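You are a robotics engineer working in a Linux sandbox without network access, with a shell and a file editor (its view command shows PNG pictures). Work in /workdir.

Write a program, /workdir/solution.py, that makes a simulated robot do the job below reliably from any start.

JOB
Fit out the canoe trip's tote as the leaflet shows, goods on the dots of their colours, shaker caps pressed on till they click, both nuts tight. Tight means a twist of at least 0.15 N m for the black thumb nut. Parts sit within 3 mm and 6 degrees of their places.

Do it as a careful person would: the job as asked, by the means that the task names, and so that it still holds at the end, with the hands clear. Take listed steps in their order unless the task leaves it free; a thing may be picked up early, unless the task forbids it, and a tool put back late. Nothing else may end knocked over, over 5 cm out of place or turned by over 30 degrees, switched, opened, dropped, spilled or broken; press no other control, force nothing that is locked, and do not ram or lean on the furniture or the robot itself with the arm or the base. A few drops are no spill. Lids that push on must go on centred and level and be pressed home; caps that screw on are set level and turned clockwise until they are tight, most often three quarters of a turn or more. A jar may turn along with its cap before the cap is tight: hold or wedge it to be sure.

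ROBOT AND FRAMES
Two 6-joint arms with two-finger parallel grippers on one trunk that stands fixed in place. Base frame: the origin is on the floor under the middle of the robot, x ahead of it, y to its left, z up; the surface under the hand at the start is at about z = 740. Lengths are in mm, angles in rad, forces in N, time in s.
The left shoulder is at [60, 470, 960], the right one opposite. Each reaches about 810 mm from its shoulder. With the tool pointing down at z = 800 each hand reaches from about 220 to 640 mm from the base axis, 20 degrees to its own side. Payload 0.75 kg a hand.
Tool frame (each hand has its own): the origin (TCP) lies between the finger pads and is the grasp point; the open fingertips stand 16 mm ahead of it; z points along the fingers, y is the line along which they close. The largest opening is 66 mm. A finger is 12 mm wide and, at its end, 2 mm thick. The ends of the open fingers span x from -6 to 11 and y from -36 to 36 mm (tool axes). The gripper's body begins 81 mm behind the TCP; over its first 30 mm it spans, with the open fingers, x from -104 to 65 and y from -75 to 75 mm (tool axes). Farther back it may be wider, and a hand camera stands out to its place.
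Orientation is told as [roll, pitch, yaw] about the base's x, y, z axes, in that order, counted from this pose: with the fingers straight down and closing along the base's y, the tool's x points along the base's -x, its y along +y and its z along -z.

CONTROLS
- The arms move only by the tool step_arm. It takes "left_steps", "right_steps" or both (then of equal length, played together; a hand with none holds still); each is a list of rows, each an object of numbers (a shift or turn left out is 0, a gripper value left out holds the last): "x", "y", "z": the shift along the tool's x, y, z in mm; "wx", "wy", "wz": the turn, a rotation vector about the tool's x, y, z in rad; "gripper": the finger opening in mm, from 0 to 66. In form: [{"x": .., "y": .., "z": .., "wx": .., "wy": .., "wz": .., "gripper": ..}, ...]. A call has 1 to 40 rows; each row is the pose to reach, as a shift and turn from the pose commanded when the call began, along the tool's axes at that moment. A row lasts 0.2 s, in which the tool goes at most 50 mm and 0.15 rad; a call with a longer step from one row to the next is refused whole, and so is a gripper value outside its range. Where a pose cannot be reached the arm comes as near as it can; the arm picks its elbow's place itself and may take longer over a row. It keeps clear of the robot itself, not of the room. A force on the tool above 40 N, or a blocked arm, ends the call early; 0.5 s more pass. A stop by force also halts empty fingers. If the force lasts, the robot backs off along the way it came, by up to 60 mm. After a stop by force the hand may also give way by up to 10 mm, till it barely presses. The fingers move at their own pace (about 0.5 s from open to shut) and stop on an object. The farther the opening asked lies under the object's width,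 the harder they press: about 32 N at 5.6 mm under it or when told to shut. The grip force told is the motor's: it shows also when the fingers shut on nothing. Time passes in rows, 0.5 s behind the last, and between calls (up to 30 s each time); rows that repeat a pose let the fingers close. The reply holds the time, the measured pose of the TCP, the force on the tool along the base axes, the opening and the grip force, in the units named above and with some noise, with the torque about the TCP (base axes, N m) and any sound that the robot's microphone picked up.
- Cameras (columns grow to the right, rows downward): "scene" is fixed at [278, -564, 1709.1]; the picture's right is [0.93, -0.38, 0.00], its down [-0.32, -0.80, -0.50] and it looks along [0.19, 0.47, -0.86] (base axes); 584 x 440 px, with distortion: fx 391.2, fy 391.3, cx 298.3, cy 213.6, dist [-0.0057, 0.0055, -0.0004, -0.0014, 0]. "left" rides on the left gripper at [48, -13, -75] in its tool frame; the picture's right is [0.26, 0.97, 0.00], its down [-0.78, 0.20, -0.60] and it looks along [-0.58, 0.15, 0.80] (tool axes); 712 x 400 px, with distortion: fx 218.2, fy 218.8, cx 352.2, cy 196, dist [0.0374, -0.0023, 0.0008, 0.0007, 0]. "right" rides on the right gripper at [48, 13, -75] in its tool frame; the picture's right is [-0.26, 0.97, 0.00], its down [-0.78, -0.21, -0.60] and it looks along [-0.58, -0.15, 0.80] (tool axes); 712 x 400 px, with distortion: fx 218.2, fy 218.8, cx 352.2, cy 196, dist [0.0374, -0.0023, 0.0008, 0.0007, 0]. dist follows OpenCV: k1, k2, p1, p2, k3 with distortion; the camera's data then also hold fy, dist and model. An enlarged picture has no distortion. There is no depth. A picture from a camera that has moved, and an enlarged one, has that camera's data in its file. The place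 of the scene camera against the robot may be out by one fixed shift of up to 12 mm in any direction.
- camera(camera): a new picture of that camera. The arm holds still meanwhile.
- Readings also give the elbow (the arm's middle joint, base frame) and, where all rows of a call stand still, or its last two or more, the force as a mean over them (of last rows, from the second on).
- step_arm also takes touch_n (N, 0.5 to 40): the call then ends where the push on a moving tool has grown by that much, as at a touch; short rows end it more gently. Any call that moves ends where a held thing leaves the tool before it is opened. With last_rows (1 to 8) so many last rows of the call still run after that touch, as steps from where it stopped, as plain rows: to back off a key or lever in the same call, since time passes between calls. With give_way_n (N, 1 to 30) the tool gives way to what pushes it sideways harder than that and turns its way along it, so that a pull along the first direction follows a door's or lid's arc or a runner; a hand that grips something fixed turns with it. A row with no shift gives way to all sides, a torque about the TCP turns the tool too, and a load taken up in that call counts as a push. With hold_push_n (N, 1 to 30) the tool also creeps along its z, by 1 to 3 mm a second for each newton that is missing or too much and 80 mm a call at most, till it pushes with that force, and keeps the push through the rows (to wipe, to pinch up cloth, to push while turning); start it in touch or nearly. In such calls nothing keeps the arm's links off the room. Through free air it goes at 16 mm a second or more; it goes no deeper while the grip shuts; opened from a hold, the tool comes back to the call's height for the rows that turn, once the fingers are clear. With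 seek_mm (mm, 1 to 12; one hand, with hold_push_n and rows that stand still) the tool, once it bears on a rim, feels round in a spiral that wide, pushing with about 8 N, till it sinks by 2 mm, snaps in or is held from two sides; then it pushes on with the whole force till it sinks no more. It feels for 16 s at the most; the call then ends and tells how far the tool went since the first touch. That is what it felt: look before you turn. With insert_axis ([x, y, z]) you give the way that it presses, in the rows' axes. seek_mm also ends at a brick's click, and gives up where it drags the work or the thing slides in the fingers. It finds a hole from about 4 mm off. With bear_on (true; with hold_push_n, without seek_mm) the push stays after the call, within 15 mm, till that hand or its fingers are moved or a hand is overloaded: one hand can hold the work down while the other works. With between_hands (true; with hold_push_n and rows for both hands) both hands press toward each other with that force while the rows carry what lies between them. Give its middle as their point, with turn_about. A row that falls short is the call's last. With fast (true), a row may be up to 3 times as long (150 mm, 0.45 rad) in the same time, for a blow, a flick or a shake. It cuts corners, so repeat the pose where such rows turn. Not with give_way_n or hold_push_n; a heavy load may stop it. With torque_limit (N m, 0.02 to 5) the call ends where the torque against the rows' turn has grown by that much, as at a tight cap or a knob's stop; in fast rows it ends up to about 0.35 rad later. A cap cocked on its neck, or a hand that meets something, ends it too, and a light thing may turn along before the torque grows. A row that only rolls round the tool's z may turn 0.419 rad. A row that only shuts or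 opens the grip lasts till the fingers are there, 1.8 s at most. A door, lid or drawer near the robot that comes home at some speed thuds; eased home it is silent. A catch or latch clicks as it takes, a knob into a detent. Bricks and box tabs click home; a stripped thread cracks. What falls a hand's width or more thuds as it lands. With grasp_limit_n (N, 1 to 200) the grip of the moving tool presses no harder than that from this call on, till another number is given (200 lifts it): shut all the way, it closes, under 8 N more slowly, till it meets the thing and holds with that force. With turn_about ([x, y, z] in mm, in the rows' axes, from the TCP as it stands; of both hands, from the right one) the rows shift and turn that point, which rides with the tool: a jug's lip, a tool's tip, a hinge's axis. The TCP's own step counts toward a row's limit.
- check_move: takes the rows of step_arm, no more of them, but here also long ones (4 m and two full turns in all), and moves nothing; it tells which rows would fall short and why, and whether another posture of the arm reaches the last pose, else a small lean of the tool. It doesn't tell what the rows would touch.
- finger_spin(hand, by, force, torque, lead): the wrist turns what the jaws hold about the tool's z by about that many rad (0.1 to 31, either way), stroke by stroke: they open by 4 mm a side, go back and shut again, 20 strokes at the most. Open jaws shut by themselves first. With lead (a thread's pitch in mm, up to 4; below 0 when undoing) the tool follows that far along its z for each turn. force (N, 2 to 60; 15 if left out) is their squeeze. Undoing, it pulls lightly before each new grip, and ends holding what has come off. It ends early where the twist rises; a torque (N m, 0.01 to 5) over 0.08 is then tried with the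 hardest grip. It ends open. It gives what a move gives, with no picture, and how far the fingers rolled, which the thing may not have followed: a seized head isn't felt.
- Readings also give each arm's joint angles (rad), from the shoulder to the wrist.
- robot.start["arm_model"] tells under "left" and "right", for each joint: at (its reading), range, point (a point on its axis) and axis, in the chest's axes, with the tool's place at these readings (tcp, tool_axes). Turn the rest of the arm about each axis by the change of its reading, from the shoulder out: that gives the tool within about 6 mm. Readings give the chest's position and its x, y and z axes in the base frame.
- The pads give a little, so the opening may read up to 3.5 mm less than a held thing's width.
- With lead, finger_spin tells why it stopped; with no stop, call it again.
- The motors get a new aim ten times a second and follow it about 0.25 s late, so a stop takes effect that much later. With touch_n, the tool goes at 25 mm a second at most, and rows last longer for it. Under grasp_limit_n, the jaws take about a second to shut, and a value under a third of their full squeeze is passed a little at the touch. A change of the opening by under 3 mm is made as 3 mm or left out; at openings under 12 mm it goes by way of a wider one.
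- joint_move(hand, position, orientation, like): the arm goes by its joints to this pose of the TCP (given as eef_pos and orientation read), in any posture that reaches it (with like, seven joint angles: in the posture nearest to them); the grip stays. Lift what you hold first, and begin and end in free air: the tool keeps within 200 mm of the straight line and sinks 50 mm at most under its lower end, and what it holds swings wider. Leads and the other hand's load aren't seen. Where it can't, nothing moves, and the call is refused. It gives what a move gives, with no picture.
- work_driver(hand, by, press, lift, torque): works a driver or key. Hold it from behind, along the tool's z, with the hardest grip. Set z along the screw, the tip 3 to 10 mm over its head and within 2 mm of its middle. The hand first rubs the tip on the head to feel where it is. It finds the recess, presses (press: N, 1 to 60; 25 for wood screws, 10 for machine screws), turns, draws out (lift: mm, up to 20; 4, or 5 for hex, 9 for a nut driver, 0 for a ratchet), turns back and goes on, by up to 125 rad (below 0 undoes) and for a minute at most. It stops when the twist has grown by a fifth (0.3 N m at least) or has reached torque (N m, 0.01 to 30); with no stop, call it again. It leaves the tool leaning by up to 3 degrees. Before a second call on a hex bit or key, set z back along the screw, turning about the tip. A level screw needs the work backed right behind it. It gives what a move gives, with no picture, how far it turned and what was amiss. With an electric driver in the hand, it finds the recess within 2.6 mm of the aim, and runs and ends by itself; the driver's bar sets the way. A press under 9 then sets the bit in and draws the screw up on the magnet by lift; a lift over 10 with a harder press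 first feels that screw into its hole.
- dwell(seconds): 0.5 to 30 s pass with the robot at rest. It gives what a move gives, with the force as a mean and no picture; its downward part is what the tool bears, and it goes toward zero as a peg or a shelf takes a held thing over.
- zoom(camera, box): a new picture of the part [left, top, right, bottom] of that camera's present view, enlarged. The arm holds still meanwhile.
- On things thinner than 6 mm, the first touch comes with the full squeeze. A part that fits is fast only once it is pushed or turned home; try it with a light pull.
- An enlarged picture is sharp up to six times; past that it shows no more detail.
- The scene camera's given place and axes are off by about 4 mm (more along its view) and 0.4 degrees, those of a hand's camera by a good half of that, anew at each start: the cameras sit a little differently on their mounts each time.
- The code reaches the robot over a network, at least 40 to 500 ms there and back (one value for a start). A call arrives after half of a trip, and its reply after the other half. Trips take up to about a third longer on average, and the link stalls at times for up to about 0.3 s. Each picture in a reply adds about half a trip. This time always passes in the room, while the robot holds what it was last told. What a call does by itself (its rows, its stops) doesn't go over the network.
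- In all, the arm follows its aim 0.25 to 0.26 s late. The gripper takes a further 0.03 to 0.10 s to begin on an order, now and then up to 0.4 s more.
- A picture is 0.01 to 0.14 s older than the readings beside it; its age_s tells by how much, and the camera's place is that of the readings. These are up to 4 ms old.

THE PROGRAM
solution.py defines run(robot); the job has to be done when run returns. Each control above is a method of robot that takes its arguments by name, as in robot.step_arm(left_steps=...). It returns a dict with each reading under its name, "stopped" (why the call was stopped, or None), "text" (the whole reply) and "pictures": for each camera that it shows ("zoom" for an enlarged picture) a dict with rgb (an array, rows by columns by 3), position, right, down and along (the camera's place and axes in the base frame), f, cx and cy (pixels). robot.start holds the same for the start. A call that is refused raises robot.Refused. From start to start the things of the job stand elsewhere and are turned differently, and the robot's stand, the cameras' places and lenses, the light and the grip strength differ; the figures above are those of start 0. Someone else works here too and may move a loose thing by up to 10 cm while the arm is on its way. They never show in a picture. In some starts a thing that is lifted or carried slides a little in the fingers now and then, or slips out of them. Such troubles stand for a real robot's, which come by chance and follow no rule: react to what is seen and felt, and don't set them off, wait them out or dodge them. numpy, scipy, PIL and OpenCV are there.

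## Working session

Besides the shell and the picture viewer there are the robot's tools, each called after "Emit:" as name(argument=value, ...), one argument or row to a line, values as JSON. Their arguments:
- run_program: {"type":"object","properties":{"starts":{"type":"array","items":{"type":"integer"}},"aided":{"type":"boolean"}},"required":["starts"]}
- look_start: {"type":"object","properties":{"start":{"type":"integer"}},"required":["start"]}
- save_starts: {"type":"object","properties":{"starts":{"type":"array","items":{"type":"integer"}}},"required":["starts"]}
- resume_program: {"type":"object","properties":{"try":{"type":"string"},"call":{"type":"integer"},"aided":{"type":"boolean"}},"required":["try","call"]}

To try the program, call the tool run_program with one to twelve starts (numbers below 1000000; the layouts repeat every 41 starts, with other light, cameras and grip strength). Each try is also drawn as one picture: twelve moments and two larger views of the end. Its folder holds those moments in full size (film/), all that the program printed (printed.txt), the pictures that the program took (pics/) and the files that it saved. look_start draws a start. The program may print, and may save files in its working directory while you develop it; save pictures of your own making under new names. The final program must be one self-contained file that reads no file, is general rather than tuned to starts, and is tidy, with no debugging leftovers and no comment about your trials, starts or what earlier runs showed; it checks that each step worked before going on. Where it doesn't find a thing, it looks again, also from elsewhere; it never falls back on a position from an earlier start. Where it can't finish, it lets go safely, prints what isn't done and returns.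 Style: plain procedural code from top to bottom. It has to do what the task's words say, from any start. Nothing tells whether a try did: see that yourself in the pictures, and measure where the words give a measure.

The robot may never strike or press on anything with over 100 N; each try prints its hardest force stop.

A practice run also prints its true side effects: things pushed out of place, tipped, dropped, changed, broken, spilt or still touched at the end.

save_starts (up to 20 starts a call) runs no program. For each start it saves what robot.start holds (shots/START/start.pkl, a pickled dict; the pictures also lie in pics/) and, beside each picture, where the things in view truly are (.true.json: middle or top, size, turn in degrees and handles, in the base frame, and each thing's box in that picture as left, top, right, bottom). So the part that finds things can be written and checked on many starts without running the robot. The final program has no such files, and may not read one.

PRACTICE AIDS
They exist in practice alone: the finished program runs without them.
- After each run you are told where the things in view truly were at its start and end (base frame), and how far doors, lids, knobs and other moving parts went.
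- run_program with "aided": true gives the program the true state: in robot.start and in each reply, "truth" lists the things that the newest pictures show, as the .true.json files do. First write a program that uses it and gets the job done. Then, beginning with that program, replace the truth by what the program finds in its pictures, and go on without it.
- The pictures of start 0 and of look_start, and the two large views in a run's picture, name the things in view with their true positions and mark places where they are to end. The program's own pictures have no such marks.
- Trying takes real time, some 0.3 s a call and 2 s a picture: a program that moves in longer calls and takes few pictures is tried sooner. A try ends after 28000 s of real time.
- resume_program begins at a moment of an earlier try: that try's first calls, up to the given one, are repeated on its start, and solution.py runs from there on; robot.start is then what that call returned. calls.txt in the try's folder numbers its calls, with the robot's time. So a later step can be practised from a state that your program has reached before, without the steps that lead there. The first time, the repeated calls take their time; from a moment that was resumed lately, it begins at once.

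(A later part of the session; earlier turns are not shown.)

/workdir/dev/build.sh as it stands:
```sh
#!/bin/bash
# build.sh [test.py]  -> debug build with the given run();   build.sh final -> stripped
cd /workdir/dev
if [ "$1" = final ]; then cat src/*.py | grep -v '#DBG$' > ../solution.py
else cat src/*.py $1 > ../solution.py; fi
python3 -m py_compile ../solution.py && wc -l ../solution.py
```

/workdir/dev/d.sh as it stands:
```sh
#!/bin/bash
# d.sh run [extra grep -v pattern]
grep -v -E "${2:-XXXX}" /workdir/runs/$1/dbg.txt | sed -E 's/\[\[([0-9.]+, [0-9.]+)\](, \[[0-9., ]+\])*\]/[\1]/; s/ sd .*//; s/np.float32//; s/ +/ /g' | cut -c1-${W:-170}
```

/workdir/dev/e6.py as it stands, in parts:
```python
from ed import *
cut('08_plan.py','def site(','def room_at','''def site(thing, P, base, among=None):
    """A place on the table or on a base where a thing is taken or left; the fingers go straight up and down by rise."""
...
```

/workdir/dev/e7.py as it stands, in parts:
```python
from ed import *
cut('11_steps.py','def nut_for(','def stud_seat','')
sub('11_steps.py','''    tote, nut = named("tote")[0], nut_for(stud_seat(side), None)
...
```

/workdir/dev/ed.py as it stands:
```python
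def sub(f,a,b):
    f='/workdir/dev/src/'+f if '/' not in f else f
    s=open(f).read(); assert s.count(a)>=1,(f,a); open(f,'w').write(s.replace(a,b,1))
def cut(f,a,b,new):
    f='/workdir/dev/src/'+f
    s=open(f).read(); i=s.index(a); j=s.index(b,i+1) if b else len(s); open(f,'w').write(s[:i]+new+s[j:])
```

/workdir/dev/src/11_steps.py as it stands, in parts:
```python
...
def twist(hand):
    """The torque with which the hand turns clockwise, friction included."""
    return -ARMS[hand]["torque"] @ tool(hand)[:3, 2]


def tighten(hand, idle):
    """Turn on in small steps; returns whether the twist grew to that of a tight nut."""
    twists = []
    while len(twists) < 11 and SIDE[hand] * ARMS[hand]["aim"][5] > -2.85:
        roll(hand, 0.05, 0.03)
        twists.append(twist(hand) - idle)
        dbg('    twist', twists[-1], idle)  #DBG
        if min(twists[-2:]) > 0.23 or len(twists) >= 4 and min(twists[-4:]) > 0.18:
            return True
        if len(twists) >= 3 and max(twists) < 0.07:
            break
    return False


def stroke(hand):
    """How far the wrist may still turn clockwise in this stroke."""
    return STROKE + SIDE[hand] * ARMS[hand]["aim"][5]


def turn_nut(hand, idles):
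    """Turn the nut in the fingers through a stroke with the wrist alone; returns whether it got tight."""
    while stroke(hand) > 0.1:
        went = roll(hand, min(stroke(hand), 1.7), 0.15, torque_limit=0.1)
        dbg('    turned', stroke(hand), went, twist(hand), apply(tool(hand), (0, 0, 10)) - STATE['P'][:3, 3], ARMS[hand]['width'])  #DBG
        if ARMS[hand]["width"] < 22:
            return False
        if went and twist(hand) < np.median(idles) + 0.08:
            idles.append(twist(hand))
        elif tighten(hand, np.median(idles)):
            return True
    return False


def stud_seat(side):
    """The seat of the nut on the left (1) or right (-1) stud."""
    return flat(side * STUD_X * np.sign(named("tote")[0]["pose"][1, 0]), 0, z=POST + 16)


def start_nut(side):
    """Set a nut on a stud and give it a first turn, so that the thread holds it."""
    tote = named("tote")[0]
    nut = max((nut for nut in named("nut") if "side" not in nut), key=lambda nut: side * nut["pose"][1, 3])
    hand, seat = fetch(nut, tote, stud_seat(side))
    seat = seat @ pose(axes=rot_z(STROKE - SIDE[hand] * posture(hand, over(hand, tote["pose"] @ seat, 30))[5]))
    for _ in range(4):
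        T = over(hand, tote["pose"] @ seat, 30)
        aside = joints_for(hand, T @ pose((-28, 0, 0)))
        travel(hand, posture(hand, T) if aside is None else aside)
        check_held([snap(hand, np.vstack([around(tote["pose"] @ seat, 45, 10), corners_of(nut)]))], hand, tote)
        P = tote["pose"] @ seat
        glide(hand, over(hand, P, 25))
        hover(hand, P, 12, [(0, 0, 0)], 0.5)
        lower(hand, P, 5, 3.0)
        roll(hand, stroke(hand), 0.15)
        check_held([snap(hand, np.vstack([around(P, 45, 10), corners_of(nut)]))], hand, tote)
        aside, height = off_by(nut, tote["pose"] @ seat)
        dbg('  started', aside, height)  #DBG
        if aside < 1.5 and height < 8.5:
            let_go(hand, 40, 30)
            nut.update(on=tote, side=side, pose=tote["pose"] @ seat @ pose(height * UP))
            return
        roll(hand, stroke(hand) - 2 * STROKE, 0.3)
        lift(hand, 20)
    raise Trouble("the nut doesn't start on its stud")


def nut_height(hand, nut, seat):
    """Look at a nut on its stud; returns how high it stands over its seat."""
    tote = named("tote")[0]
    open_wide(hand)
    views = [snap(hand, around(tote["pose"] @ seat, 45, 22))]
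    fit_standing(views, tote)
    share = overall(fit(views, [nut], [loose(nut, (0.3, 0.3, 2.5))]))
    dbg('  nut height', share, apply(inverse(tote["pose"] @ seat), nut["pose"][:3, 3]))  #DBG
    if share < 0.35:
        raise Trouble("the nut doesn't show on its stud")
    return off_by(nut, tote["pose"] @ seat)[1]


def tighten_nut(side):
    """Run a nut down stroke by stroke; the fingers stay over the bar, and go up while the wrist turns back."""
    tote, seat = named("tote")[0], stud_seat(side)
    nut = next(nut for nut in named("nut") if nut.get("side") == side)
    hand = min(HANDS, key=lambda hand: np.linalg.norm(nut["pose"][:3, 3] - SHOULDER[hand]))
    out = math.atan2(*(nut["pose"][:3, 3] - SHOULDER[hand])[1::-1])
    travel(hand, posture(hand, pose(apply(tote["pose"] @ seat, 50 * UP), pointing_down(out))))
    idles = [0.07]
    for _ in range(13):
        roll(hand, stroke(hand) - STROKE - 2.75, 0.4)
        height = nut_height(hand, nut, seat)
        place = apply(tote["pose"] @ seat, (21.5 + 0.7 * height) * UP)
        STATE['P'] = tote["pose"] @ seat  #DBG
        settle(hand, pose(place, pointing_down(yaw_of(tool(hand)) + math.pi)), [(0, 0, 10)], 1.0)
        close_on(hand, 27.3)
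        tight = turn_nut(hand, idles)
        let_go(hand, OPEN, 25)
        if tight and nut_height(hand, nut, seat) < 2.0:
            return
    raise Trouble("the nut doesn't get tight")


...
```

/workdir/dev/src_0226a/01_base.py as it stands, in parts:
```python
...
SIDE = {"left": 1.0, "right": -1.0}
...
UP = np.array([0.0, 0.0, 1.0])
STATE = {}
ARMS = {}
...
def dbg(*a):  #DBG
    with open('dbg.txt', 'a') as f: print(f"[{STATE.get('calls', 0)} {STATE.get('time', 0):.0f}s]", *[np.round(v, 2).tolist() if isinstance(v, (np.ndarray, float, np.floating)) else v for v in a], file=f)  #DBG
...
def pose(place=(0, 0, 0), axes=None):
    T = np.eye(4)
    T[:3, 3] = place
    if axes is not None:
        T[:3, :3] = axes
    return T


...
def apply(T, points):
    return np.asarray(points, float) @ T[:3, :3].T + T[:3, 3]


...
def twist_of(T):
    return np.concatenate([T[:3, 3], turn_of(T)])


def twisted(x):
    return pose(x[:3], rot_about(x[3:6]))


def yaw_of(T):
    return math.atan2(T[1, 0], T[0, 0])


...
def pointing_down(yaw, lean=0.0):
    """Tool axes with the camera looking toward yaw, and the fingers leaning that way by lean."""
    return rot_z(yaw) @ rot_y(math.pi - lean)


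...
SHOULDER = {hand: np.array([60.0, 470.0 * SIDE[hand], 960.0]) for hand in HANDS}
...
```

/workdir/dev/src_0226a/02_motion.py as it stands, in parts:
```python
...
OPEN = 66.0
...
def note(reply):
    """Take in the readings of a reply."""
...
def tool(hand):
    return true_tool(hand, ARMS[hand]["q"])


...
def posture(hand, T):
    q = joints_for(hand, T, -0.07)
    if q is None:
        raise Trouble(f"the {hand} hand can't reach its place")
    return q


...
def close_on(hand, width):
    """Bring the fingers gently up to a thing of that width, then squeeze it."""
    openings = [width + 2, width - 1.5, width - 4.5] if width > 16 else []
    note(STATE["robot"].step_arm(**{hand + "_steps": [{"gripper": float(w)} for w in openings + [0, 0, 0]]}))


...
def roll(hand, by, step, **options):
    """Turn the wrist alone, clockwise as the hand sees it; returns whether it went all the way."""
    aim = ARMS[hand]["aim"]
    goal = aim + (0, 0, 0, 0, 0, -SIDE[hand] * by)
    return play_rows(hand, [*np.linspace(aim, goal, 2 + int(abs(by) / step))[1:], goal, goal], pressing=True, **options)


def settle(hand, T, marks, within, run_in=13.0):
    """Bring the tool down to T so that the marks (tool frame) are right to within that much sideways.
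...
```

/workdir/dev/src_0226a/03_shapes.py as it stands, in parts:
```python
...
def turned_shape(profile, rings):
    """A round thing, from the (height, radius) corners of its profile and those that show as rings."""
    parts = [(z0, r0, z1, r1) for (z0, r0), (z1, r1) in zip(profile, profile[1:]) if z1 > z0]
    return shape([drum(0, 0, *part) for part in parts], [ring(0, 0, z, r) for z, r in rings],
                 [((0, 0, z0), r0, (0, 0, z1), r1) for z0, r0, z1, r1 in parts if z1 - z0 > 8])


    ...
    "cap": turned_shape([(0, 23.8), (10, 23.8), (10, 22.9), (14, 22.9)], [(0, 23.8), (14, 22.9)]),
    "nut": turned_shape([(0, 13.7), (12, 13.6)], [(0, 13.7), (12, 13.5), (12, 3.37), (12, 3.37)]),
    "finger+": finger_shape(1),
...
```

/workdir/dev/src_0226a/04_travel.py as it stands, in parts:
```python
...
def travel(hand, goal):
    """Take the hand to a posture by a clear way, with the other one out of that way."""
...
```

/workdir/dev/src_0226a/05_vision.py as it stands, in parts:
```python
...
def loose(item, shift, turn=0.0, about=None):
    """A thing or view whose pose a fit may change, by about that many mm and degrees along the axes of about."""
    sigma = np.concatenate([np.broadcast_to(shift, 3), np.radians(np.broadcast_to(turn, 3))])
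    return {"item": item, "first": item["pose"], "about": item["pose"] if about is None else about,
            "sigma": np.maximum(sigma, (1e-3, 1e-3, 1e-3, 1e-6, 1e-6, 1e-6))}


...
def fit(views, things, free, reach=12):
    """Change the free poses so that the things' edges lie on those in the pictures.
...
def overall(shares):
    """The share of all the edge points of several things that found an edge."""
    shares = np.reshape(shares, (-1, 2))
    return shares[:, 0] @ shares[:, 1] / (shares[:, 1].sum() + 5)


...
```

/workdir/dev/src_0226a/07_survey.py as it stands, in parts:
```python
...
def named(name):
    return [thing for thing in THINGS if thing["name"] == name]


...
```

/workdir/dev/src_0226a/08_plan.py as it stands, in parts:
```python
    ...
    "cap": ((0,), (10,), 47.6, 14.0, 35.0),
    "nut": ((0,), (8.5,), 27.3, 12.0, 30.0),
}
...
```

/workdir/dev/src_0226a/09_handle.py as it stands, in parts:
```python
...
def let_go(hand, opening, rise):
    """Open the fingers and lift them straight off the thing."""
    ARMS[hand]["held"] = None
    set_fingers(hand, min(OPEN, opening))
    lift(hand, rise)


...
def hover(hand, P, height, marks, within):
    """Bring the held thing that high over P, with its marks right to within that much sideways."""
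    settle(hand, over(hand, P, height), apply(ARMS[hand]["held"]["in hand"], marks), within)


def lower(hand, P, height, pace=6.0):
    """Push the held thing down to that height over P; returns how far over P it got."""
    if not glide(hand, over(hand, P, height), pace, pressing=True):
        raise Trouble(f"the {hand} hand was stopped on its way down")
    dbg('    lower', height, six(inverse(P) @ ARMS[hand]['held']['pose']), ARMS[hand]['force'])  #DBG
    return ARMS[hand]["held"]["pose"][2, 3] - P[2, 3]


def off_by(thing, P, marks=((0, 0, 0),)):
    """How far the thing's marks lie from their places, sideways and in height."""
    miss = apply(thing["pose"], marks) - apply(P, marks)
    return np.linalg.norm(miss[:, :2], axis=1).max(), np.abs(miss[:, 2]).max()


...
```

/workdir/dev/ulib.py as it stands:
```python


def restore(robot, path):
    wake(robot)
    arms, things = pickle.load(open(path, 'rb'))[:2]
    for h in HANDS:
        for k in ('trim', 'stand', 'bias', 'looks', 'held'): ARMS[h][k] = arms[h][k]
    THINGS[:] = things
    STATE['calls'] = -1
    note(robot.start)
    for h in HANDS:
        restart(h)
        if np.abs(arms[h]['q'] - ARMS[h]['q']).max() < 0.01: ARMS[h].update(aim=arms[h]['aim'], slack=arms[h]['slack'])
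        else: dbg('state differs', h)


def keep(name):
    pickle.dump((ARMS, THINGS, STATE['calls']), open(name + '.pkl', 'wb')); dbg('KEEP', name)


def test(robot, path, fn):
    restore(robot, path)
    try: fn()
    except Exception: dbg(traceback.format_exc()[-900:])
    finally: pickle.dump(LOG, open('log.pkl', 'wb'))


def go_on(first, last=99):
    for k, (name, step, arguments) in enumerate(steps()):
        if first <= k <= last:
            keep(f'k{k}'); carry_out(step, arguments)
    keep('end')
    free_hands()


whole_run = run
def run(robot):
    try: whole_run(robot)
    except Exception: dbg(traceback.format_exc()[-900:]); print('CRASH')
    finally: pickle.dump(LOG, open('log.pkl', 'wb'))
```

```bash
cd /workdir/dev; python3 - <<'E'
from ed import *
sub('03_shapes.py','''turned_shape([(0, 13.7), (12, 13.6)], [(0, 13.7), (12, 13.5), (12, 3.37), (12, 3.37)])''','''turned_shape([(2.4, 13.7), (14.4, 13.6)], [(2.4, 13.7), (14.4, 13.5), (14.4, 3.37), (14.4, 3.37)])''')
sub('08_plan.py','"nut": ((0,), (8.5,), 27.3, 12.0, 30.0)','"nut": ((0,), (11,), 27.3, 14.4, 30.0)')
sub('05_vision.py','''    return {"item": item, "first": item["pose"], "about": item["pose"] if about is None else about,
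''','''    return {"item": item, "first": item["pose"], "about": twisted(twist_of(item["pose"] if about is None else about)),
''')
cut('11_steps.py','def tighten(hand, idle):','def stroke(hand):','''def tighten(hand, idle):
    """Turn on in small steps till the nut is tight or the pads slip; returns the highest twist over the idle one."""
    twists = [0.0]
    while len(twists) < 9 and max(twists) - 0.1 < twists[-1] < 0.24 and SIDE[hand] * ARMS[hand]["aim"][5] > -2.85:
        roll(hand, 0.05, 0.03)
        twists.append(twist(hand) - idle)
    dbg('    twists', np.array(twists[1:]), idle)  #DBG
    return max(twists)


''')
sub('11_steps.py','''        elif tighten(hand, np.median(idles)):
            return True
    return False
''','''        else:
            highest = tighten(hand, np.median(idles))
            if highest > 0.13:
                return highest > 0.19
    return False
''')
sub('11_steps.py','''        hover(hand, P, 12, [(0, 0, 0)], 0.5)
        lower(hand, P, 5, 3.0)''','''        hover(hand, P, 11, [(0, 0, 0)], 0.5)
        lower(hand, P, 2.5, 3.0)''')
sub('11_steps.py','if aside < 1.5 and height < 8.5:','if aside < 1.8 and height < 7.5:')
sub('11_steps.py','''    share = overall(fit(views, [nut], [loose(nut, (0.3, 0.3, 2.5))]))
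''','''    nut["pose"] = tote["pose"] @ seat @ pose(off_by(nut, tote["pose"] @ seat)[1] * UP)
    share = overall(fit(views, [nut], [loose(nut, (0.5, 0.5, 2.5))]))
''')
sub('11_steps.py','''    idles = [0.07]
    for _ in range(13):''','''    idles, tight = [0.07], 0
    for _ in range(14):''')
sub('11_steps.py','''(21.5 + 0.7 * height)''','''(22 + 0.8 * height)''')
sub('11_steps.py','''        tight = turn_nut(hand, idles)
        let_go(hand, OPEN, 25)
        if tight and nut_height(hand, nut, seat) < 2.0:
''','''        tight = tight + 1 if turn_nut(hand, idles) else 0
        let_go(hand, OPEN, 25)
        if tight >= 2 and nut_height(hand, nut, seat) < 1.5:
''')
E
cat > u31.py <<'E'
def run(robot):
    s = {1627: 4, 1390: 0, 1570: 3, 1465: 6}[min((1627, 1390, 1570, 1465), key=lambda t: abs(t - robot.start['time_s']))]
    test(robot, f'/workdir/runs/032_start{s}/k18.pkl', lambda: go_on(18))
E
grep "KEEP k18" ../runs/032_start*/dbg.txt; ./build.sh "ulib.py u31.py"; cat src/07_survey.py
```

```text
../runs/032_start0/dbg.txt:[757 1387s] KEEP k18
../runs/032_start3/dbg.txt:[789 1570s] KEEP k18
../runs/032_start4/dbg.txt:[865 1627s] KEEP k18
../runs/032_start6/dbg.txt:[744 1463s] KEEP k18
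2237 ../solution.py
# ---------------------------------------------------------------- finding the loose things

SURVEY = (((250, 430), (280, 460), 0.0), ((330, 330), (470, 600), 0.9), ((330, 440), (470, 450), 0.0),
          ((410, 400), (690, 430), 0.0), ((370, 470), (480, 240), -1.1), ((390, 200), (700, 130), -0.1),
          ((340, 170), (500, 130), 0.0), ((330, 130), (390, -20), -0.9), ((260, 240), (390, 220), 0.0), ((270, 140), (290, 130), 0.0))


def survey_views(attempt):
    """Pictures of the whole table from both hands; each attempt looks from other places."""
    views = []
    for hand in HANDS:
        s = SIDE[hand]
        for (ex, ey), (x, y), yaw in SURVEY:
            eye = np.array([ex, s * ey, 1160.0]) + 60 * min(attempt, 1) * heading(s * (2.1 * attempt - 0.5))
            T = lookout(hand, (x, s * y, TABLE), eye, s * yaw)
            q = joints_for(hand, T)
            if q is not None:
                sweep(hand, [q], 40.0)
                views.append(snap(hand, apply(T, [(x, y, 350) for x in (-70, 150) for y in (-300, 300)])))
            else: dbg('survey pose out of reach', hand, ex, ey)  #DBG
        park(hand)
    return views


CELL = 2.0
CORNER = (170.0, -760.0)
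CELLS = (350, 760)
ROUND = ("flask", "shaker", "capped shaker", "tin", "cap", "nut")
YAWS = {"table": (2, 0.25), "leaflet": (20, 1), "tote": (60, 1.5), "rack": (15, 1), "bar": (90, 1.5),
        **{kind: (0, 1) for kind in ROUND}}
COLOURS = {
    "oil flask": (0.17, 0.02, -0.80), "syrup flask": (0.11, -0.39, -0.92), "soap flask": (-0.63, -0.31, -0.02),
    "match tin": (-0.34, -0.34, -0.35), "salt shaker": (0.04, 0.01, -0.02), "pepper shaker": (-0.96, -0.99, -1.0),
    "cinnamon shaker": (-0.28, -0.71, -1.02), "chili shaker": (-0.15, -0.94, -1.02),
    "cap": (-0.70, -0.20, -0.52), "nut": (-0.75, -0.78, -0.75),
}
PATTERNS = {
    "table": {0: SHAPES["table"]["edges"]},
    "leaflet": {0: edge((0, -212, 0), (0, 212, 0)), 84: edge((48.5, -202, 0), (48.5, 202, 0))},
    "tote": {52: np.vstack([edge((-x, -y, 0), (x, -y, 0), (x, y, 0), (-x, y, 0), (-x, -y, 0)) for x, y in ((139.5, 73.5), (129.5, 63.5))])},
    "long divider": {60: np.vstack([edge((-134, y, 0), (134, y, 0)) for y in (-2.5, 2.5)])},
    "short divider": {60: np.vstack([edge((-68, y, 0), (68, y, 0)) for y in (-2.5, 2.5)])},
    "bar": {14: np.vstack([edge((-134, y, 0), (134, y, 0)) for y in (-11, 11)]
                          + [ring(x, 0, 0, r) for x in (-STUD_X, STUD_X) for r in (13, 13, 4, 4)])},
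    "nut": {14: np.vstack([ring(0, 0, 0, 13.5), ring(0, 0, 0, 3.5)])},
    "cap": {14: ring(0, 0, 0, 23.2)},
    "shaker": {74: ring(0, 0, 0, 23.9), 84: ring(0, 0, 0, 18)},
    "flask": {88: ring(0, 0, 0, 24.3), 114: ring(0, 0, 0, 13.2)},
    "tin": {95: ring(0, 0, 0, 22.6)},
}


def edge_map(views, z):
    """Where the views agree on an edge in the plane z over the table, as twice its angle in a complex number."""
    total, count = 0, 0.7
    for view in views:
        image, seen = plan_view(view, TABLE + z, CORNER, CELLS, CELL)
        slope = (cv2.Sobel(image, -1, 1, 0) + 1j * cv2.Sobel(image, -1, 0, 1)) / 8
        doubled = (slope ** 2).sum(2)
        seen = cv2.erode(seen.astype(np.uint8), np.ones((3, 3)))
        total, count = total + seen * doubled / (np.abs(doubled) + 3.0 ** 2), count + seen
    return (total / count).astype(np.complex64)


def pattern_of(thing):
    if thing["kind"] != "rack":
        return PATTERNS[thing["kind"]]
    seats = [(inverse(thing["pose"]) @ rider["pose"], PATTERNS[rider["kind"]][60]) for rider in riders_of(thing)]
    return {68: np.vstack([rows + (*seat[:2, 3], 0, 0, 0, 0) for seat, rows in seats])}


def matches(maps, views, pattern, yaws, count):
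    """The best few level poses for a thing, by how well its pattern of edges lies on the maps."""
    best, turn = -1.0, 0.0
    for yaw in yaws:
        score = 0.0
        for z, rows in pattern.items():
            if z not in maps:
                maps[z] = edge_map(views, z)
            points, along = rows[:, :3] @ rot_z(yaw).T / CELL, rows[:, 3:] @ rot_z(yaw).T
            half = np.abs(points[:, :2]).max(0).astype(int) + 2
            doubled = -(along[:, 0] + 1j * along[:, 1]) ** 2 / len(rows) / len(pattern)
            for part in (np.real, np.imag):
                kernel = np.zeros(2 * half[::-1] + 1, np.float32)
                np.add.at(kernel, tuple((np.rint(points[:, :2]).astype(int) + half).T[::-1]), part(doubled))
                score = score + cv2.filter2D(part(maps[z]).copy(), -1, kernel, borderType=cv2.BORDER_CONSTANT)
        best, turn = np.maximum(best, score), np.where(score > best, yaw, turn)
    peaks = np.argwhere(best == cv2.dilate(best, np.ones((15, 15))))
    peaks = peaks[np.argsort(-best[tuple(peaks.T)])[:count]]
    return [(best[j, i], flat(CORNER[0] + CELL * i, CORNER[1] + CELL * j, turn[j, i])) for j, i in peaks]


def colour_of(thing, views):
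    """The colour of a round thing, as the logarithm of its ratio to the table's around it."""
    heights, radius = {"nut": ((12,), 9), "cap": ((14,), 15), "flask": ((25, 45, 93), 24)}.get(thing["kind"], ((15, 30, 42), 23.9))
    turns = np.arange(24) * math.pi / 12
    points = apply(thing["pose"], [(*((20 if z == 93 else radius) * heading(a))[:2], z) for z in heights for a in turns])
    around = apply(thing["pose"], [r * heading(a) for r in (45, 70, 95) for a in turns])
    solids, ratios = solids_of([t for t in THINGS if t is not thing] + [thing], -0.5), []
    for view in views:
        colours = []
        for places in (points, around):
            pixels = project(view, places)
            keep = in_frame(view, pixels) & ~hidden(places, view["pose"][:3, 3], solids) & ~covered(view, places)
            colours.append(2 * np.log(sampled(toned(view), pixels[keep][None])[0] + 8) if keep.sum() > 5 else None)
        if colours[0] is not None and colours[1] is not None:
            ratios.extend(colours[0] - np.median(colours[1], axis=0))
    return np.median(ratios, axis=0) if ratios else np.full(3, 9.0)


def colour_miss(name, colour):
    miss = colour - COLOURS.get(name, colour)
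    return np.linalg.norm(miss - 0.65 * miss.mean())


def has_room(thing, T):
    """Whether the thing at T would be on the table and clear of all that is known."""
    points = skin_of(thing) * (0.8, 0.8, 0.8) + (0, 0, 1)
    for table in named("table"):
        x, y, _ = apply(inverse(table["pose"]) @ T, (0, 0, 0))
        if x < (300 if thing["kind"] == "leaflet" else 5) or abs(y) > 645:
            return False
    others = [known for known in THINGS if known["kind"] != "table" and known is not thing and known.get("on") is not thing]
    return gap(apply(T, points), solids_of(others)) > 0


def refine(thing, views):
    """Fit a thing that stands on the table to the pictures that show most of it; returns how well it fits."""
    group = [thing] + riders_of(thing)
    views = sorted(views, key=lambda view: -sum(len(outline(view, part, THINGS)[0]) for part in group))[:3]
    turn = 0.0 if thing["kind"] in ROUND else 0.7
    return overall(fit(views, group, [loose(thing, (2, 2, 0.3), (0, 0, turn))], reach=8))


def search(wanted, views, maps, yaws, least):
    """Look for things of one kind, and add those that are found to the known things; returns the others."""
    kind, found = wanted[0]["kind"], []
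    for score, T in matches(maps, views, pattern_of(wanted[0]), yaws, len(wanted) + 16):
        trial = {"kind": kind, "pose": T}
        if score > least and len(found) < len(wanted) + 2 and (kind == "table" or has_room(wanted[0], T)):
            colour = colour_of(trial, views) if kind in ROUND else np.zeros(3)
            found.append((T, [score - 0.6 * max(0.0, colour_miss(thing["name"], colour) - 0.15) for thing in wanted]))
    scores = np.array([row for _, row in found]).reshape(-1, len(wanted))
    dbg('    search', kind, scores.max(1, initial=0))  #DBG
    for row, column in zip(*linear_sum_assignment(scores, maximize=True)):
        if scores[row, column] > least:
            put(wanted[column], found[row][0])
            THINGS.append(wanted[column])
            refine(wanted[column], views)
    return [thing for thing in wanted if not any(thing is known for known in THINGS)]


def new_thing(name, kind=None):
    return {"kind": kind or name, "name": name, "pose": flat(0, 0)}


def named(name):
    return [thing for thing in THINGS if thing["name"] == name]


def survey(missing, views):
    """Find the missing things on the table, with more pictures from elsewhere as long as some don't show."""
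    for attempt in range(3):
        views, maps = views + (survey_views(attempt) if attempt else []), {}
        for least in (0.52, 0.36):
            for kind, (most, step) in YAWS.items():
                wanted = [thing for thing in missing if thing["kind"] == kind]
                if wanted:
                    yaws = yaw_of(wanted[0]["pose"]) + np.radians(np.arange(-most, most + step / 2, step))
                    missing = [thing for thing in missing if thing["kind"] != kind] + search(wanted, views, maps, yaws, least)
        if not missing:
            return
    raise Trouble("not to be found: " + ", ".join(thing["name"] for thing in missing))


def find_all():
    """Find everything that the job needs, and what stands around it."""
    rack = new_thing("rack")
    for y in RACK_ROWS:
        THINGS.append(dict(new_thing("short divider" if y else "long divider"), on=rack, pose=flat(0, y, z=TABLE + 8)))
    missing = [new_thing("table"), new_thing("leaflet"), rack, new_thing("bar")]
    missing += [new_thing(name, kind) for name, (kind, *_) in GOODS.items()]
    survey(missing + [new_thing(name) for name in ["cap"] * 4 + ["nut"] * 2], survey_views(0))


def find_again():
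    """Find anew all that stands loose on the table."""
    views = survey_views(0)
    missing = [thing for thing in THINGS if thing["kind"] in ROUND + ("bar",) and not thing.get("on")]
    for thing in missing:
        forget(thing)
    for thing in named("tote") + named("rack"):
        if (thing["kind"] == "tote" or riders_of(thing)) and refine(thing, views) < 0.4:
            missing.append(thing)
            forget(thing)
    survey(missing, views)
```

Emit:
resume_program(
  try="032_start3",
  call=789,
)

```text
start 3: the program ran to its end; ended at 2289 s after 337 calls; force stops 0; side effects: none; picture: runs/035_start3/film.png
truly, at the start (base frame, mm): plywood tote middle [558.0, 4.0, 828.0], turned 127.0 degrees; long divider middle [520.0, 220.0, 778.0], turned 0.0 degrees; short divider middle [520.0, 260.0, 778.0], turned 0.0 degrees; short divider middle [520.0, 300.0, 778.0], turned 0.0 degrees; short divider middle [520.0, 340.0, 778.0], turned 0.0 degrees; salt shaker middle [463.0, -284.0, 782.0], turned 36.0 degrees; pepper shaker middle [343.0, -392.0, 782.0], turned 90.0 degrees; cinnamon shaker middle [733.0, -302.0, 782.0], turned -19.0 degrees; chili shaker middle [515.0, -391.0, 782.0], turned -60.0 degrees; oil flask middle [585.0, -243.0, 797.0], turned -46.0 degrees; syrup flask middle [702.0, -227.0, 797.0], turned -82.0 degrees; soap flask middle [642.0, -502.0, 797.0], turned -71.0 degrees; match tin middle [614.0, -363.0, 787.0], turned -71.0 degrees; carrying bar middle [360.0, 8.0, 748.0], turned -96.0 degrees; shaker cap middle [360.0, -213.0, 747.0], turned -82.0 degrees; shaker cap middle [361.0, -297.0, 747.0], turned 146.0 degrees
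truly, at the end (base frame, mm): plywood tote middle [405.0, 36.0, 828.0], turned 90.0 degrees; long divider middle [404.0, 35.0, 779.0], turned -90.0 degrees; short divider middle [404.0, -30.0, 779.0], turned 0.0 degrees; short divider middle [405.0, 36.0, 779.0], turned 0.0 degrees; short divider middle [405.0, 102.0, 779.0], turned 0.0 degrees; salt shaker middle [436.0, -64.0, 791.0], turned 54.0 degrees; pepper shaker middle [438.0, 3.0, 791.0], turned 109.0 degrees; cinnamon shaker middle [436.0, 68.0, 791.0], turned 51.0 degrees; chili shaker middle [438.0, 134.0, 791.0], turned -160.0 degrees; oil flask middle [372.0, -62.0, 806.0], turned -7.0 degrees; syrup flask middle [372.0, 4.0, 806.0], turned -63.0 degrees; soap flask middle [372.0, 68.0, 806.0], turned -12.0 degrees; match tin middle [373.0, 137.0, 796.0], turned -11.0 degrees; carrying bar middle [405.0, 36.0, 898.0], turned -91.0 degrees; shaker cap middle [438.0, 3.0, 831.0], turned -73.0 degrees; shaker cap middle [436.0, 68.0, 831.0], turned -144.0 degrees
```

```bash
cd /workdir/dev; W=120 ./d.sh 035_start3 "search|KEEP tr|settle|True|fit tote"
```

```text
[0 1570s] KEEP k18
[4 1583s] fit nut 0.72 195 moved [-1.63, 0.99, -0.04, 0.04, -0.03, 0.0]
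[12 1600s] gripped nut 26.8 [-0.24, 0.54, -0.41, 0.12, -0.31, -0.26]
[15 1607s] held nut [0.74, 160.0] 0.0 slid [-0.3, 0.23, 0.23, 0.13, -0.58, -0.03] base [-0.3, 0.23, 0.23, 0.13, -0.58, -
[18 1614s] lower -3 [0.46, 1.02, 0.36, 0.11, -0.31, 0.05] [3.4, -3.9, 0.0]
[23 1628s] rider nut 0.69 [-0.06, -0.09, 0.35]
[34 1651s] gripped nut 26.4 [0.22, -0.63, 2.42, 0.33, 0.18, 0.14]
[37 1657s] held nut [0.71, 166.0] 0.0 slid [-1.28, -0.0, -0.13, 0.2, -0.91, -0.02] base [-1.28, -0.0, -0.13, 0.2, -0.91,
[39 1661s] lower -3 [0.97, -0.02, 0.14, -0.28, -0.0, -0.34] [-1.8, -1.2, 7.5]
[41 1664s] plan nut right 0.32 0.0 False [405.82, -111.62, 906.52]
[44 1668s] fit nut 0.66 191 moved [-0.24, -0.19, 0.35, -0.05, -0.04, 0.0]
[50 1680s] gripped nut 26.0 [0.9, -0.68, 1.75, 0.15, 0.25, 0.15]
[54 1693s] held nut [0.8, 148.0] 0.74 slid [0.9, 0.06, 0.03, 0.03, -1.06, 0.0] base [0.06, 0.62, -0.46, 0.08, 0.04, 0.15
[59 1703s] lower 2.5 [-0.03, 0.17, 6.64, -0.06, 0.37, -0.0] [-1.1, -3.0, 10.3]
[62 1711s] held nut [0.78, 134.0] 0.69 slid [-0.24, -0.01, -0.36, 0.17, 0.34, 0.0] base [0.17, -0.07, -0.8, 0.09, 0.01, 
[62 1711s] started 0.77 5.74
[64 1714s] KEEP k19
[68 1726s] fit nut 0.69 196 moved [-1.8, 0.41, 0.02, -0.04, -0.1, -0.0]
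[75 1740s] gripped nut 26.4 [1.93, 0.45, 1.81, -0.15, -0.06, 0.03]
[78 1746s] held nut [0.77, 161.0] 0.0 slid [-0.17, 0.1, 0.04, -0.49, -0.2, 0.1] base [-0.17, 0.1, 0.04, -0.49, -0.2, 0.1
[81 1752s] lower -3 [1.12, -0.15, -0.38, -0.12, -0.08, 0.13] [-6.2, 0.1, 4.4]
[83 1756s] plan nut left 0.32 0.0 False [405.6, 180.18, 905.67]
[86 1760s] fit nut 0.65 191 moved [-0.7, 0.06, -0.24, 0.01, -0.03, 0.0]
[94 1777s] gripped nut 26.4 [0.77, 0.45, 3.7, 0.04, 0.4, -0.01]
[97 1785s] held nut [0.96, 148.0] 0.76 slid [-1.78, 0.02, 0.43, -0.03, -0.85, -0.0] base [-0.27, -0.01, -0.36, -0.09, 0.
[102 1796s] lower 2.5 [0.3, 0.4, 6.2, 0.02, 0.14, -0.19] [-2.7, 1.4, 10.5]
[105 1804s] held nut [0.78, 117.0] 0.73 slid [-0.1, 0.19, -0.7, 0.16, 0.96, -0.01] base [0.81, 0.71, 1.32, 0.15, -0.08, 
[105 1804s] started 0.68 3.82
[107 1808s] KEEP k20
[114 1824s] nut height 0.71 [-0.06, -0.16, 5.98]
[125 1847s] nut height 0.77 [-0.08, -0.23, 6.08]
[137 1874s] nut height 0.76 [-0.2, 0.05, 5.33]
[149 1900s] nut height 0.73 [-0.31, 0.28, 4.42]
[161 1928s] nut height 0.72 [-0.34, 0.34, 3.98]
[173 1954s] nut height 0.71 [-0.37, 0.44, 2.81]
[185 1982s] nut height 0.71 [-0.41, 0.43, 2.07]
[191 2000s] !! right ['stopped in row 11 (right hand): the torque grew by the amount asked; the commanded pose is now th
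[191 2000s] turned 1.9 False -0.25 [-0.26, -0.2, 12.16] 26.8
[195 2006s] twists [0.15, 0.1, 0.06, 0.02] 0.07
[200 2013s] nut height 0.72 [-0.35, 0.26, 1.79]
[205 2024s] !! right ['stopped in row 2 (right hand): the torque grew by the amount asked; the commanded pose is now the
[205 2024s] turned 5.02 False -0.19 [-0.16, -0.16, 12.05] 26.8
[212 2035s] twists [0.02, 0.08, 0.13, 0.18, 0.15, 0.19, 0.27] 0.07
[216 2039s] nut height 0.75 [-0.36, 0.22, 1.54]
[220 2047s] !! right ['stopped in row 2 (right hand): the torque grew by the amount asked; the commanded pose is now the
[220 2047s] turned 5.02 False -0.26 [0.14, -0.53, 11.25] 26.8
[228 2060s] twists [0.15, 0.15, 0.07, 0.06, 0.13, 0.15, 0.19, 0.2] 0.07
[231 2063s] nut height 0.84 [-0.31, 0.39, 1.02]
[231 2063s] KEEP k21
[238 2079s] nut height 0.78 [-0.4, -0.44, 5.48]
[249 2103s] nut height 0.79 [-0.34, -0.38, 5.38]
[260 2128s] nut height 0.8 [-0.19, -0.23, 4.88]
[272 2154s] nut height 0.77 [-0.06, -0.02, 4.33]
[285 2182s] nut height 0.77 [0.12, 0.3, 3.34]
[297 2208s] nut height 0.74 [0.2, 0.46, 2.75]
[309 2235s] nut height 0.74 [0.21, 0.55, 2.19]
[315 2251s] !! left ['stopped in row 11 (left hand): the torque grew by the amount asked; the commanded pose is now the 
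[315 2251s] turned 1.89 False -0.24 [-0.6, 0.56, 12.19] 26.8
[320 2258s] twists [0.16, 0.23, 0.15, 0.15, 0.11] 0.07
[325 2265s] nut height 0.76 [0.22, 0.55, 1.64]
[330 2276s] !! left ['stopped in row 2 (left hand): the torque grew by the amount asked; the commanded pose is now the m
[330 2276s] turned 5.02 False -0.27 [0.67, -1.67, 12.7] 26.0
[332 2279s] twists [0.24, 0.27] 0.07
[335 2282s] nut height 0.84 [0.18, 0.61, 1.45]
[335 2282s] KEEP end
```

```bash
cd /workdir/dev; for s in 2 9; do echo == $s; W=170 ./d.sh 032_start$s "settle" | tail -22; done; cat src/04_travel.py
```

```text
== 2
[403 823s] on dot cinnamon shaker 0.18
[403 823s] KEEP k11
[403 823s] TROUBLE no hand can bring the salt shaker to its place ['carry_out', 'put_good', 'fetch']
[403 823s] KEEP trouble402
[447 890s] search bar [0.7300000190734863, 0.5400000214576721]
[447 890s] search shaker [0.76, 0.67]
[447 890s] search cap [0.77, 0.76, 0.74, 0.73, 0.43]
[447 890s] search nut [0.69, 0.6]
[447 890s] TROUBLE no hand can bring the salt shaker to its place ['carry_out', 'put_good', 'fetch']
[447 890s] KEEP trouble446
[489 957s] search bar [0.7400000095367432, 0.5400000214576721]
[489 957s] search shaker [0.76, 0.64]
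[489 957s] search cap [0.77, 0.77, 0.74, 0.74, 0.44]
[489 957s] search nut [0.7, 0.59]
[489 957s] TROUBLE no hand can bring the salt shaker to its place ['carry_out', 'put_good', 'fetch']
[489 957s] KEEP trouble488
[531 1022s] search bar [0.7400000095367432, 0.550000011920929]
[531 1022s] search shaker [0.76, 0.66]
[531 1022s] search cap [0.77, 0.76, 0.74, 0.74, 0.44]
[531 1022s] search nut [0.69, 0.62]
[531 1022s] TROUBLE no hand can bring the salt shaker to its place ['carry_out', 'put_good', 'fetch']
[531 1022s] KEEP trouble530
== 9
[43 91s] dots 4.579999923706055 [0, 1, 2, 4, 5, 6, 7]
[43 91s] sight 0.8999999761581421 1155 [0.07, 0.07, 0.12] [0.06, 0.03, 0.02]
[45 94s] dots 3.0299999713897705 [2, 4, 5, 6, 7]
[45 94s] sight 0.8799999952316284 1299 [0.08, 0.04, 0.12] [0.04, 0.04, 0.01]
[45 94s] calib 20 [488.18, -22.91] 81.88 [1.4, 2.1, 1.1, 1.2, 0.4, 1.1, 1.3, 1.5, 2.4, 0.8, 2.2, 2.3, 1.7, 1.3, 2.6, 0.5, 2.1, 1.5, 2.2, 2.9]
[89 166s] search table [0.800000011920929, 0.5699999928474426, 0.550000011920929]
[89 166s] search leaflet [0.6899999976158142, 0.6499999761581421]
[89 166s] search rack [0.7900000214576721, 0.5699999928474426]
[89 166s] search bar [0.7599999904632568]
[89 166s] search flask [0.67, 0.64, 0.59]
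[89 166s] search shaker [0.71, 0.71, 0.69, 0.62]
[89 166s] search tin [0.8100000023841858]
[89 166s] search cap [0.76, 0.76, 0.76, 0.7, 0.4]
[89 166s] search nut [0.7300000190734863, 0.7200000286102295]
[89 166s] KEEP k0
[89 166s] work place 39 1.95 [400.57, -30.0] 78.0 False
[89 166s] aside bar right 0.08 [436.8, -373.33, 740.0, 0.0, 0.0, -29.78]
[91 187s] fit bar 0.91 215 moved [0.33, -0.56, -0.02, -0.06, 0.02, 0.07]
[97 199s] gripped bar 23.1 [0.46, 0.25, 2.02, 0.05, 0.08, -0.22]
[98 200s] TROUBLE the right hand finds no clear way ['carry_out', 'arrange', 'set_down', 'travel']
[98 200s] KEEP trouble97
[99 204s] !! right ['stopped in row 1 (right hand): the held thing left the tool; the commanded pose is now the measured one']
# ---------------------------------------------------------------- keeping clear

FAR = 30.0
BASE = solids_of([{"kind": "base", "pose": np.eye(4)}])


def skin(corners, step):
    """Points about step apart on a convex solid, its corners and edges first."""
    count = int(2 * np.ptp(corners, axis=0).max() / step) + 1
    shares = np.array([(i, j, count - i - j) for i in range(count + 1) for j in range(count + 1 - i)]) / count
    shares = shares[np.argsort(-(shares == 0).sum(1), kind="stable")]
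    points = np.einsum("sk,fkj->sfj", shares, corners[ConvexHull(corners).simplices]).reshape(-1, 3)
    return points[np.unique(np.floor(points / step), axis=0, return_index=True)[1]]


def skin_of(thing):
    form = SHAPES[thing["kind"]]
    if "skin" not in form:
        form["skin"] = np.vstack([skin(corners, max(6.0, radius / 7 if radius > 150 else min(11.0, radius / 7)))
                                  for corners, radius in zip(form["corners"], form["radii"])])
    return form["skin"]


def gap(points, solids):
    """How far the points stay from the solids, up to FAR."""
    planes, low, high = solids[0], points.min(0), points.max(0)
    nearest = planes[..., :3] @ ((low + high) / 2) + planes[..., 3] - np.abs(planes[..., :3]) @ ((high - low) / 2)
    planes = planes[nearest.max(1, initial=-FAR) < FAR].transpose(1, 0, 2).reshape(-1, 4).astype(np.float32)
    depths = planes[:, :3] @ points.T.astype(np.float32) + planes[:, 3:]
    return float(depths.reshape(PLANES, -1).max(0).min(initial=FAR))


def room_for(parts, solids):
    return min(gap(apply(part["pose"], skin_of(part)), solids) for part in parts)


def off_base(hand, q):
    """How far the hand stays from the robot's own base, both truly and as the arm's controller reckons it."""
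    tools = [T for T in (forward(hand, q), true_tool(hand, q)) if T[0, 3] < 430]
    return min([room_for(fingers(T, OPEN) + [{"kind": hand + " palm", "pose": T}], BASE) for T in tools], default=FAR)


def obstacles(hand, *but):
    """The solids that this hand has to keep clear of."""
    but += (ARMS[hand]["held"],)
    things = solids_of([thing for thing in THINGS if not any(thing is one for one in but)])
    return tuple(np.concatenate(pair) for pair in zip(things, solids_of(other_arm(hand), 8.0)))


def moving_parts(hand, q):
    parts, held = arm_parts(hand, q, ARMS[hand]["width"]), ARMS[hand]["held"]
    if held is not None:
        parts.append({"kind": held["kind"], "pose": parts[2]["pose"] @ held["in hand"]})
    return parts[:3] + parts[4:]


def leg(hand, a, b):
    """Joint angles along the line from a to b, with the wrist turned so that a held thing stays upright."""
    count, held = 1 + int(np.abs((b - a) * (600, 600, 450, 250, 250, 150)).max() / 12), ARMS[hand]["held"]
    path = list(np.linspace(a, b, count + 1))
    if held is not None:
        ups = [forward(hand, q)[:3, :3] @ held["in hand"][:3, 2] for q in path]
        for i in range(1, count):
            T, up = forward(hand, path[i]), ups[0] + (ups[-1] - ups[0]) * i / count
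            axes = rot_about(np.cross(ups[i], up)) @ T[:3, :3]
            path[i] = backward(hand, pose(T[:3, 3] + WRIST_TO_TCP * (axes[:, 2] - T[:3, 2]), axes))
    return path


def leg_is_clear(hand, path, solids, ends):
    """Whether the arm can follow the path with room to spare; near the ends it need have no more room than there."""
    path = np.array(path)
    if (path < JOINT_LOW - 0.1).any() or (path > JOINT_HIGH + 0.1).any() or np.abs(np.diff(path, axis=0)).max() > 0.4:
        return False
    for q in path[np.argsort(SPREAD[:len(path)])]:
        parts = moving_parts(hand, q)
        wanted = min([14.0] + [room - 1.5 + 0.1 * np.linalg.norm(parts[2]["pose"][:3, 3] - place) for place, room in ends])
        if min(room_for(parts, solids), off_base(hand, q)) < wanted:
            return False
    return True


def raised(hand, q, rise):
    """Joint angles for the tool that much higher, leaning and drawn in as far as the arm's reach asks."""
    T = true_tool(hand, q)
    out = heading(math.atan2(*(T[:3, 3] - SHOULDER[hand])[1::-1]))
    for k in range(60):
        axes = rot_about(np.cross(out, UP) * min(0.0175 * k, 0.28)) @ T[:3, :3]
        higher = joints_for(hand, pose(T[:3, 3] + rise * UP - 7.5 * max(0, k - 16) * out, axes), -0.05)
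        if higher is not None and np.abs(higher - q).max() < 1.5:
            return higher
    return None


def route(hand, start, goal):
    """The legs of a clear way between two postures, over all that stands on the table; None if there is none."""
    solids, known, rng = obstacles(hand), {}, np.random.default_rng(3)
    ends = [(true_tool(hand, q)[:3, 3], min(room_for(moving_parts(hand, q), solids), off_base(hand, q)))
            for q in (start, goal)]

    def legs_through(*stops):
        stops = [start] + [q for q in stops if q is not None] + [goal]
        for a, b in zip(stops, stops[1:]):
            key = a.tobytes() + b.tobytes()
            if key not in known:
                path = leg(hand, a, b)
                known[key] = path if leg_is_clear(hand, path, solids, ends) else None
            if known[key] is None:
                return None
        return [known[a.tobytes() + b.tobytes()] for a, b in zip(stops, stops[1:])]

    rises, above = np.array([0, 25, 55, 90, 130, 180, 240]), []
    for q in (start, goal):
        lowest = min(apply(part["pose"], skin_of(part))[:, 2].min() for part in moving_parts(hand, q))
        least = max(0.0, TABLE + 125 - lowest) if np.linalg.norm(ends[0][0] - ends[1][0]) > 90 else 0.0
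        above.append([raised(hand, q, rise) if rise else None for rise in least + rises])
    for i, j in sorted(np.ndindex(len(rises), len(rises)), key=sum):
        legs = legs_through(above[0][i], above[1][j])
        if legs:
            return legs
    for _ in range(150):
        a, b = (side[rng.integers(5)] for side in above)
        middle = raised(hand, (start + goal) / 2 + rng.normal(size=6) * (0.3, 0.15, 0.3, 0, 0, 0.5), rng.uniform(40, 220))
        held = ARMS[hand]["held"]
        if middle is not None and (held is None or tilt_of(true_tool(hand, middle) @ held["in hand"]) < 0.45):
            legs = legs_through(a, middle, b)
            if legs:
                return legs
    return None


def follow(hand, legs):
    pace = 40.0 if ARMS[hand]["held"] is None else 25.0
    if not play_rows(hand, [q for path in legs for q in paced(hand, path, pace) + [path[-1]]]):
        raise Trouble(f"the {hand} hand was stopped on its way")


def parking(hand):
    return joints_for(hand, pose((290, 430 * SIDE[hand], 1090), pointing_down(0.0)))


def park(hand):
    """Draw the hand back to its own side, high above everything."""
    if np.abs(ARMS[hand]["q"] - parking(hand)).max() > 0.15:
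        legs = route(hand, ARMS[hand]["aim"], parking(hand))
        if legs is None:
            raise Trouble(f"the {hand} hand can't draw back")
        follow(hand, legs)


def travel(hand, goal):
    """Take the hand to a posture by a clear way, with the other one out of that way."""
    park(OTHER[hand])
    legs = route(hand, ARMS[hand]["aim"], goal)
    if legs is None:
        raise Trouble(f"the {hand} hand finds no clear way")
    follow(hand, legs)
```

```bash
cd /workdir/dev; tail -3 ../runs/035_start3/calls.txt; cat > u32.py <<'E'
def main():
    for side, hand in ((-1, 'right'), (1, 'left')):
        tote, seat = named("tote")[0], stud_seat(side)
        nut = next(nut for nut in named("nut") if nut.get("side") == side)
        arm = ARMS[hand]
        out = math.atan2(*(nut["pose"][:3, 3] - SHOULDER[hand])[1::-1])
        travel(hand, posture(hand, pose(apply(tote["pose"] @ seat, 50 * UP), pointing_down(out))))
        def grip(h):
            nut_height(hand, nut, seat)
            settle(hand, pose(apply(tote["pose"] @ seat, h * UP), pointing_down(yaw_of(tool(hand)) + math.pi)), [(0, 0, 10)], 0.6)
            close_on(hand, 27.3)
            dbg('GRIP', h, apply(tool(hand), (0, 0, 10)) - apply(tote['pose'] @ seat, 0 * UP), arm['width'], [l for l in STATE['text'].split('\n') if hand + '_gripper_force' in l])
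        def series(by, n):
            r = []
            for i in range(n):
                roll(hand, by, 0.03); r.append((twist(hand), arm['width']))
            dbg('  tw', np.array(r)[:, 0]); dbg('  w ', np.array(r)[:, 1])
        if side < 0:
            grip(20); series(-0.04, 22); series(0.04, 34); let_go(hand, OPEN, 25)
            grip(20); series(-0.04, 22); let_go(hand, OPEN, 25)
        else:
            for h in (22, 19):
                for limit in (0.2, 0.3, 0.4):
                    grip(h); q = arm['q'][5]
                    went = roll(hand, 0.4, 0.05, torque_limit=limit)
                    dbg('  limit', limit, went, twist(hand), q - arm['q'][5], arm['width'])
                    note(STATE['robot'].dwell(seconds=0.5)); dbg('   rest', twist(hand), q - arm['q'][5])
                    let_go(hand, OPEN, 25)

def run(robot):
    test(robot, '/workdir/runs/035_start3/end.pkl', main)
E
./build.sh "ulib.py u32.py"
```

```text
1124 2281.9 s zoom
1125 2284.2 s step_arm
1126 2288.6 s step_arm
2265 ../solution.py
```

Emit:
resume_program(
  try="035_start3",
  call=1124,
)

```text
start 3: the program ran to its end; ended at 2536 s after 147 calls; force stops 0; side effects: none; picture: runs/036_start3/film.png
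truly, at the start (base frame, mm): plywood tote middle [558.0, 4.0, 828.0], turned 127.0 degrees; long divider middle [520.0, 220.0, 778.0], turned 0.0 degrees; short divider middle [520.0, 260.0, 778.0], turned 0.0 degrees; short divider middle [520.0, 300.0, 778.0], turned 0.0 degrees; short divider middle [520.0, 340.0, 778.0], turned 0.0 degrees; salt shaker middle [463.0, -284.0, 782.0], turned 36.0 degrees; pepper shaker middle [343.0, -392.0, 782.0], turned 90.0 degrees; cinnamon shaker middle [733.0, -302.0, 782.0], turned -19.0 degrees; chili shaker middle [515.0, -391.0, 782.0], turned -60.0 degrees; oil flask middle [585.0, -243.0, 797.0], turned -46.0 degrees; syrup flask middle [702.0, -227.0, 797.0], turned -82.0 degrees; soap flask middle [642.0, -502.0, 797.0], turned -71.0 degrees; match tin middle [614.0, -363.0, 787.0], turned -71.0 degrees; carrying bar middle [360.0, 8.0, 748.0], turned -96.0 degrees; shaker cap middle [360.0, -213.0, 747.0], turned -82.0 degrees; shaker cap middle [361.0, -297.0, 747.0], turned 146.0 degrees
truly, at the end (base frame, mm): plywood tote middle [405.0, 36.0, 828.0], turned 90.0 degrees; long divider middle [404.0, 35.0, 779.0], turned -90.0 degrees; short divider middle [404.0, -30.0, 779.0], turned 0.0 degrees; short divider middle [404.0, 36.0, 779.0], turned 0.0 degrees; short divider middle [405.0, 102.0, 779.0], turned 0.0 degrees; salt shaker middle [436.0, -64.0, 791.0], turned 54.0 degrees; pepper shaker middle [437.0, 3.0, 791.0], turned 109.0 degrees; cinnamon shaker middle [435.0, 68.0, 791.0], turned 51.0 degrees; chili shaker middle [437.0, 134.0, 791.0], turned -160.0 degrees; oil flask middle [372.0, -62.0, 806.0], turned -7.0 degrees; syrup flask middle [371.0, 4.0, 806.0], turned -63.0 degrees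; soap flask middle [372.0, 68.0, 806.0], turned -12.0 degrees; match tin middle [373.0, 137.0, 796.0], turned -11.0 degrees; carrying bar middle [405.0, 36.0, 898.0], turned -91.0 degrees; shaker cap middle [437.0, 3.0, 831.0], turned -73.0 degrees; shaker cap middle [435.0, 68.0, 831.0], turned -144.0 degrees
```

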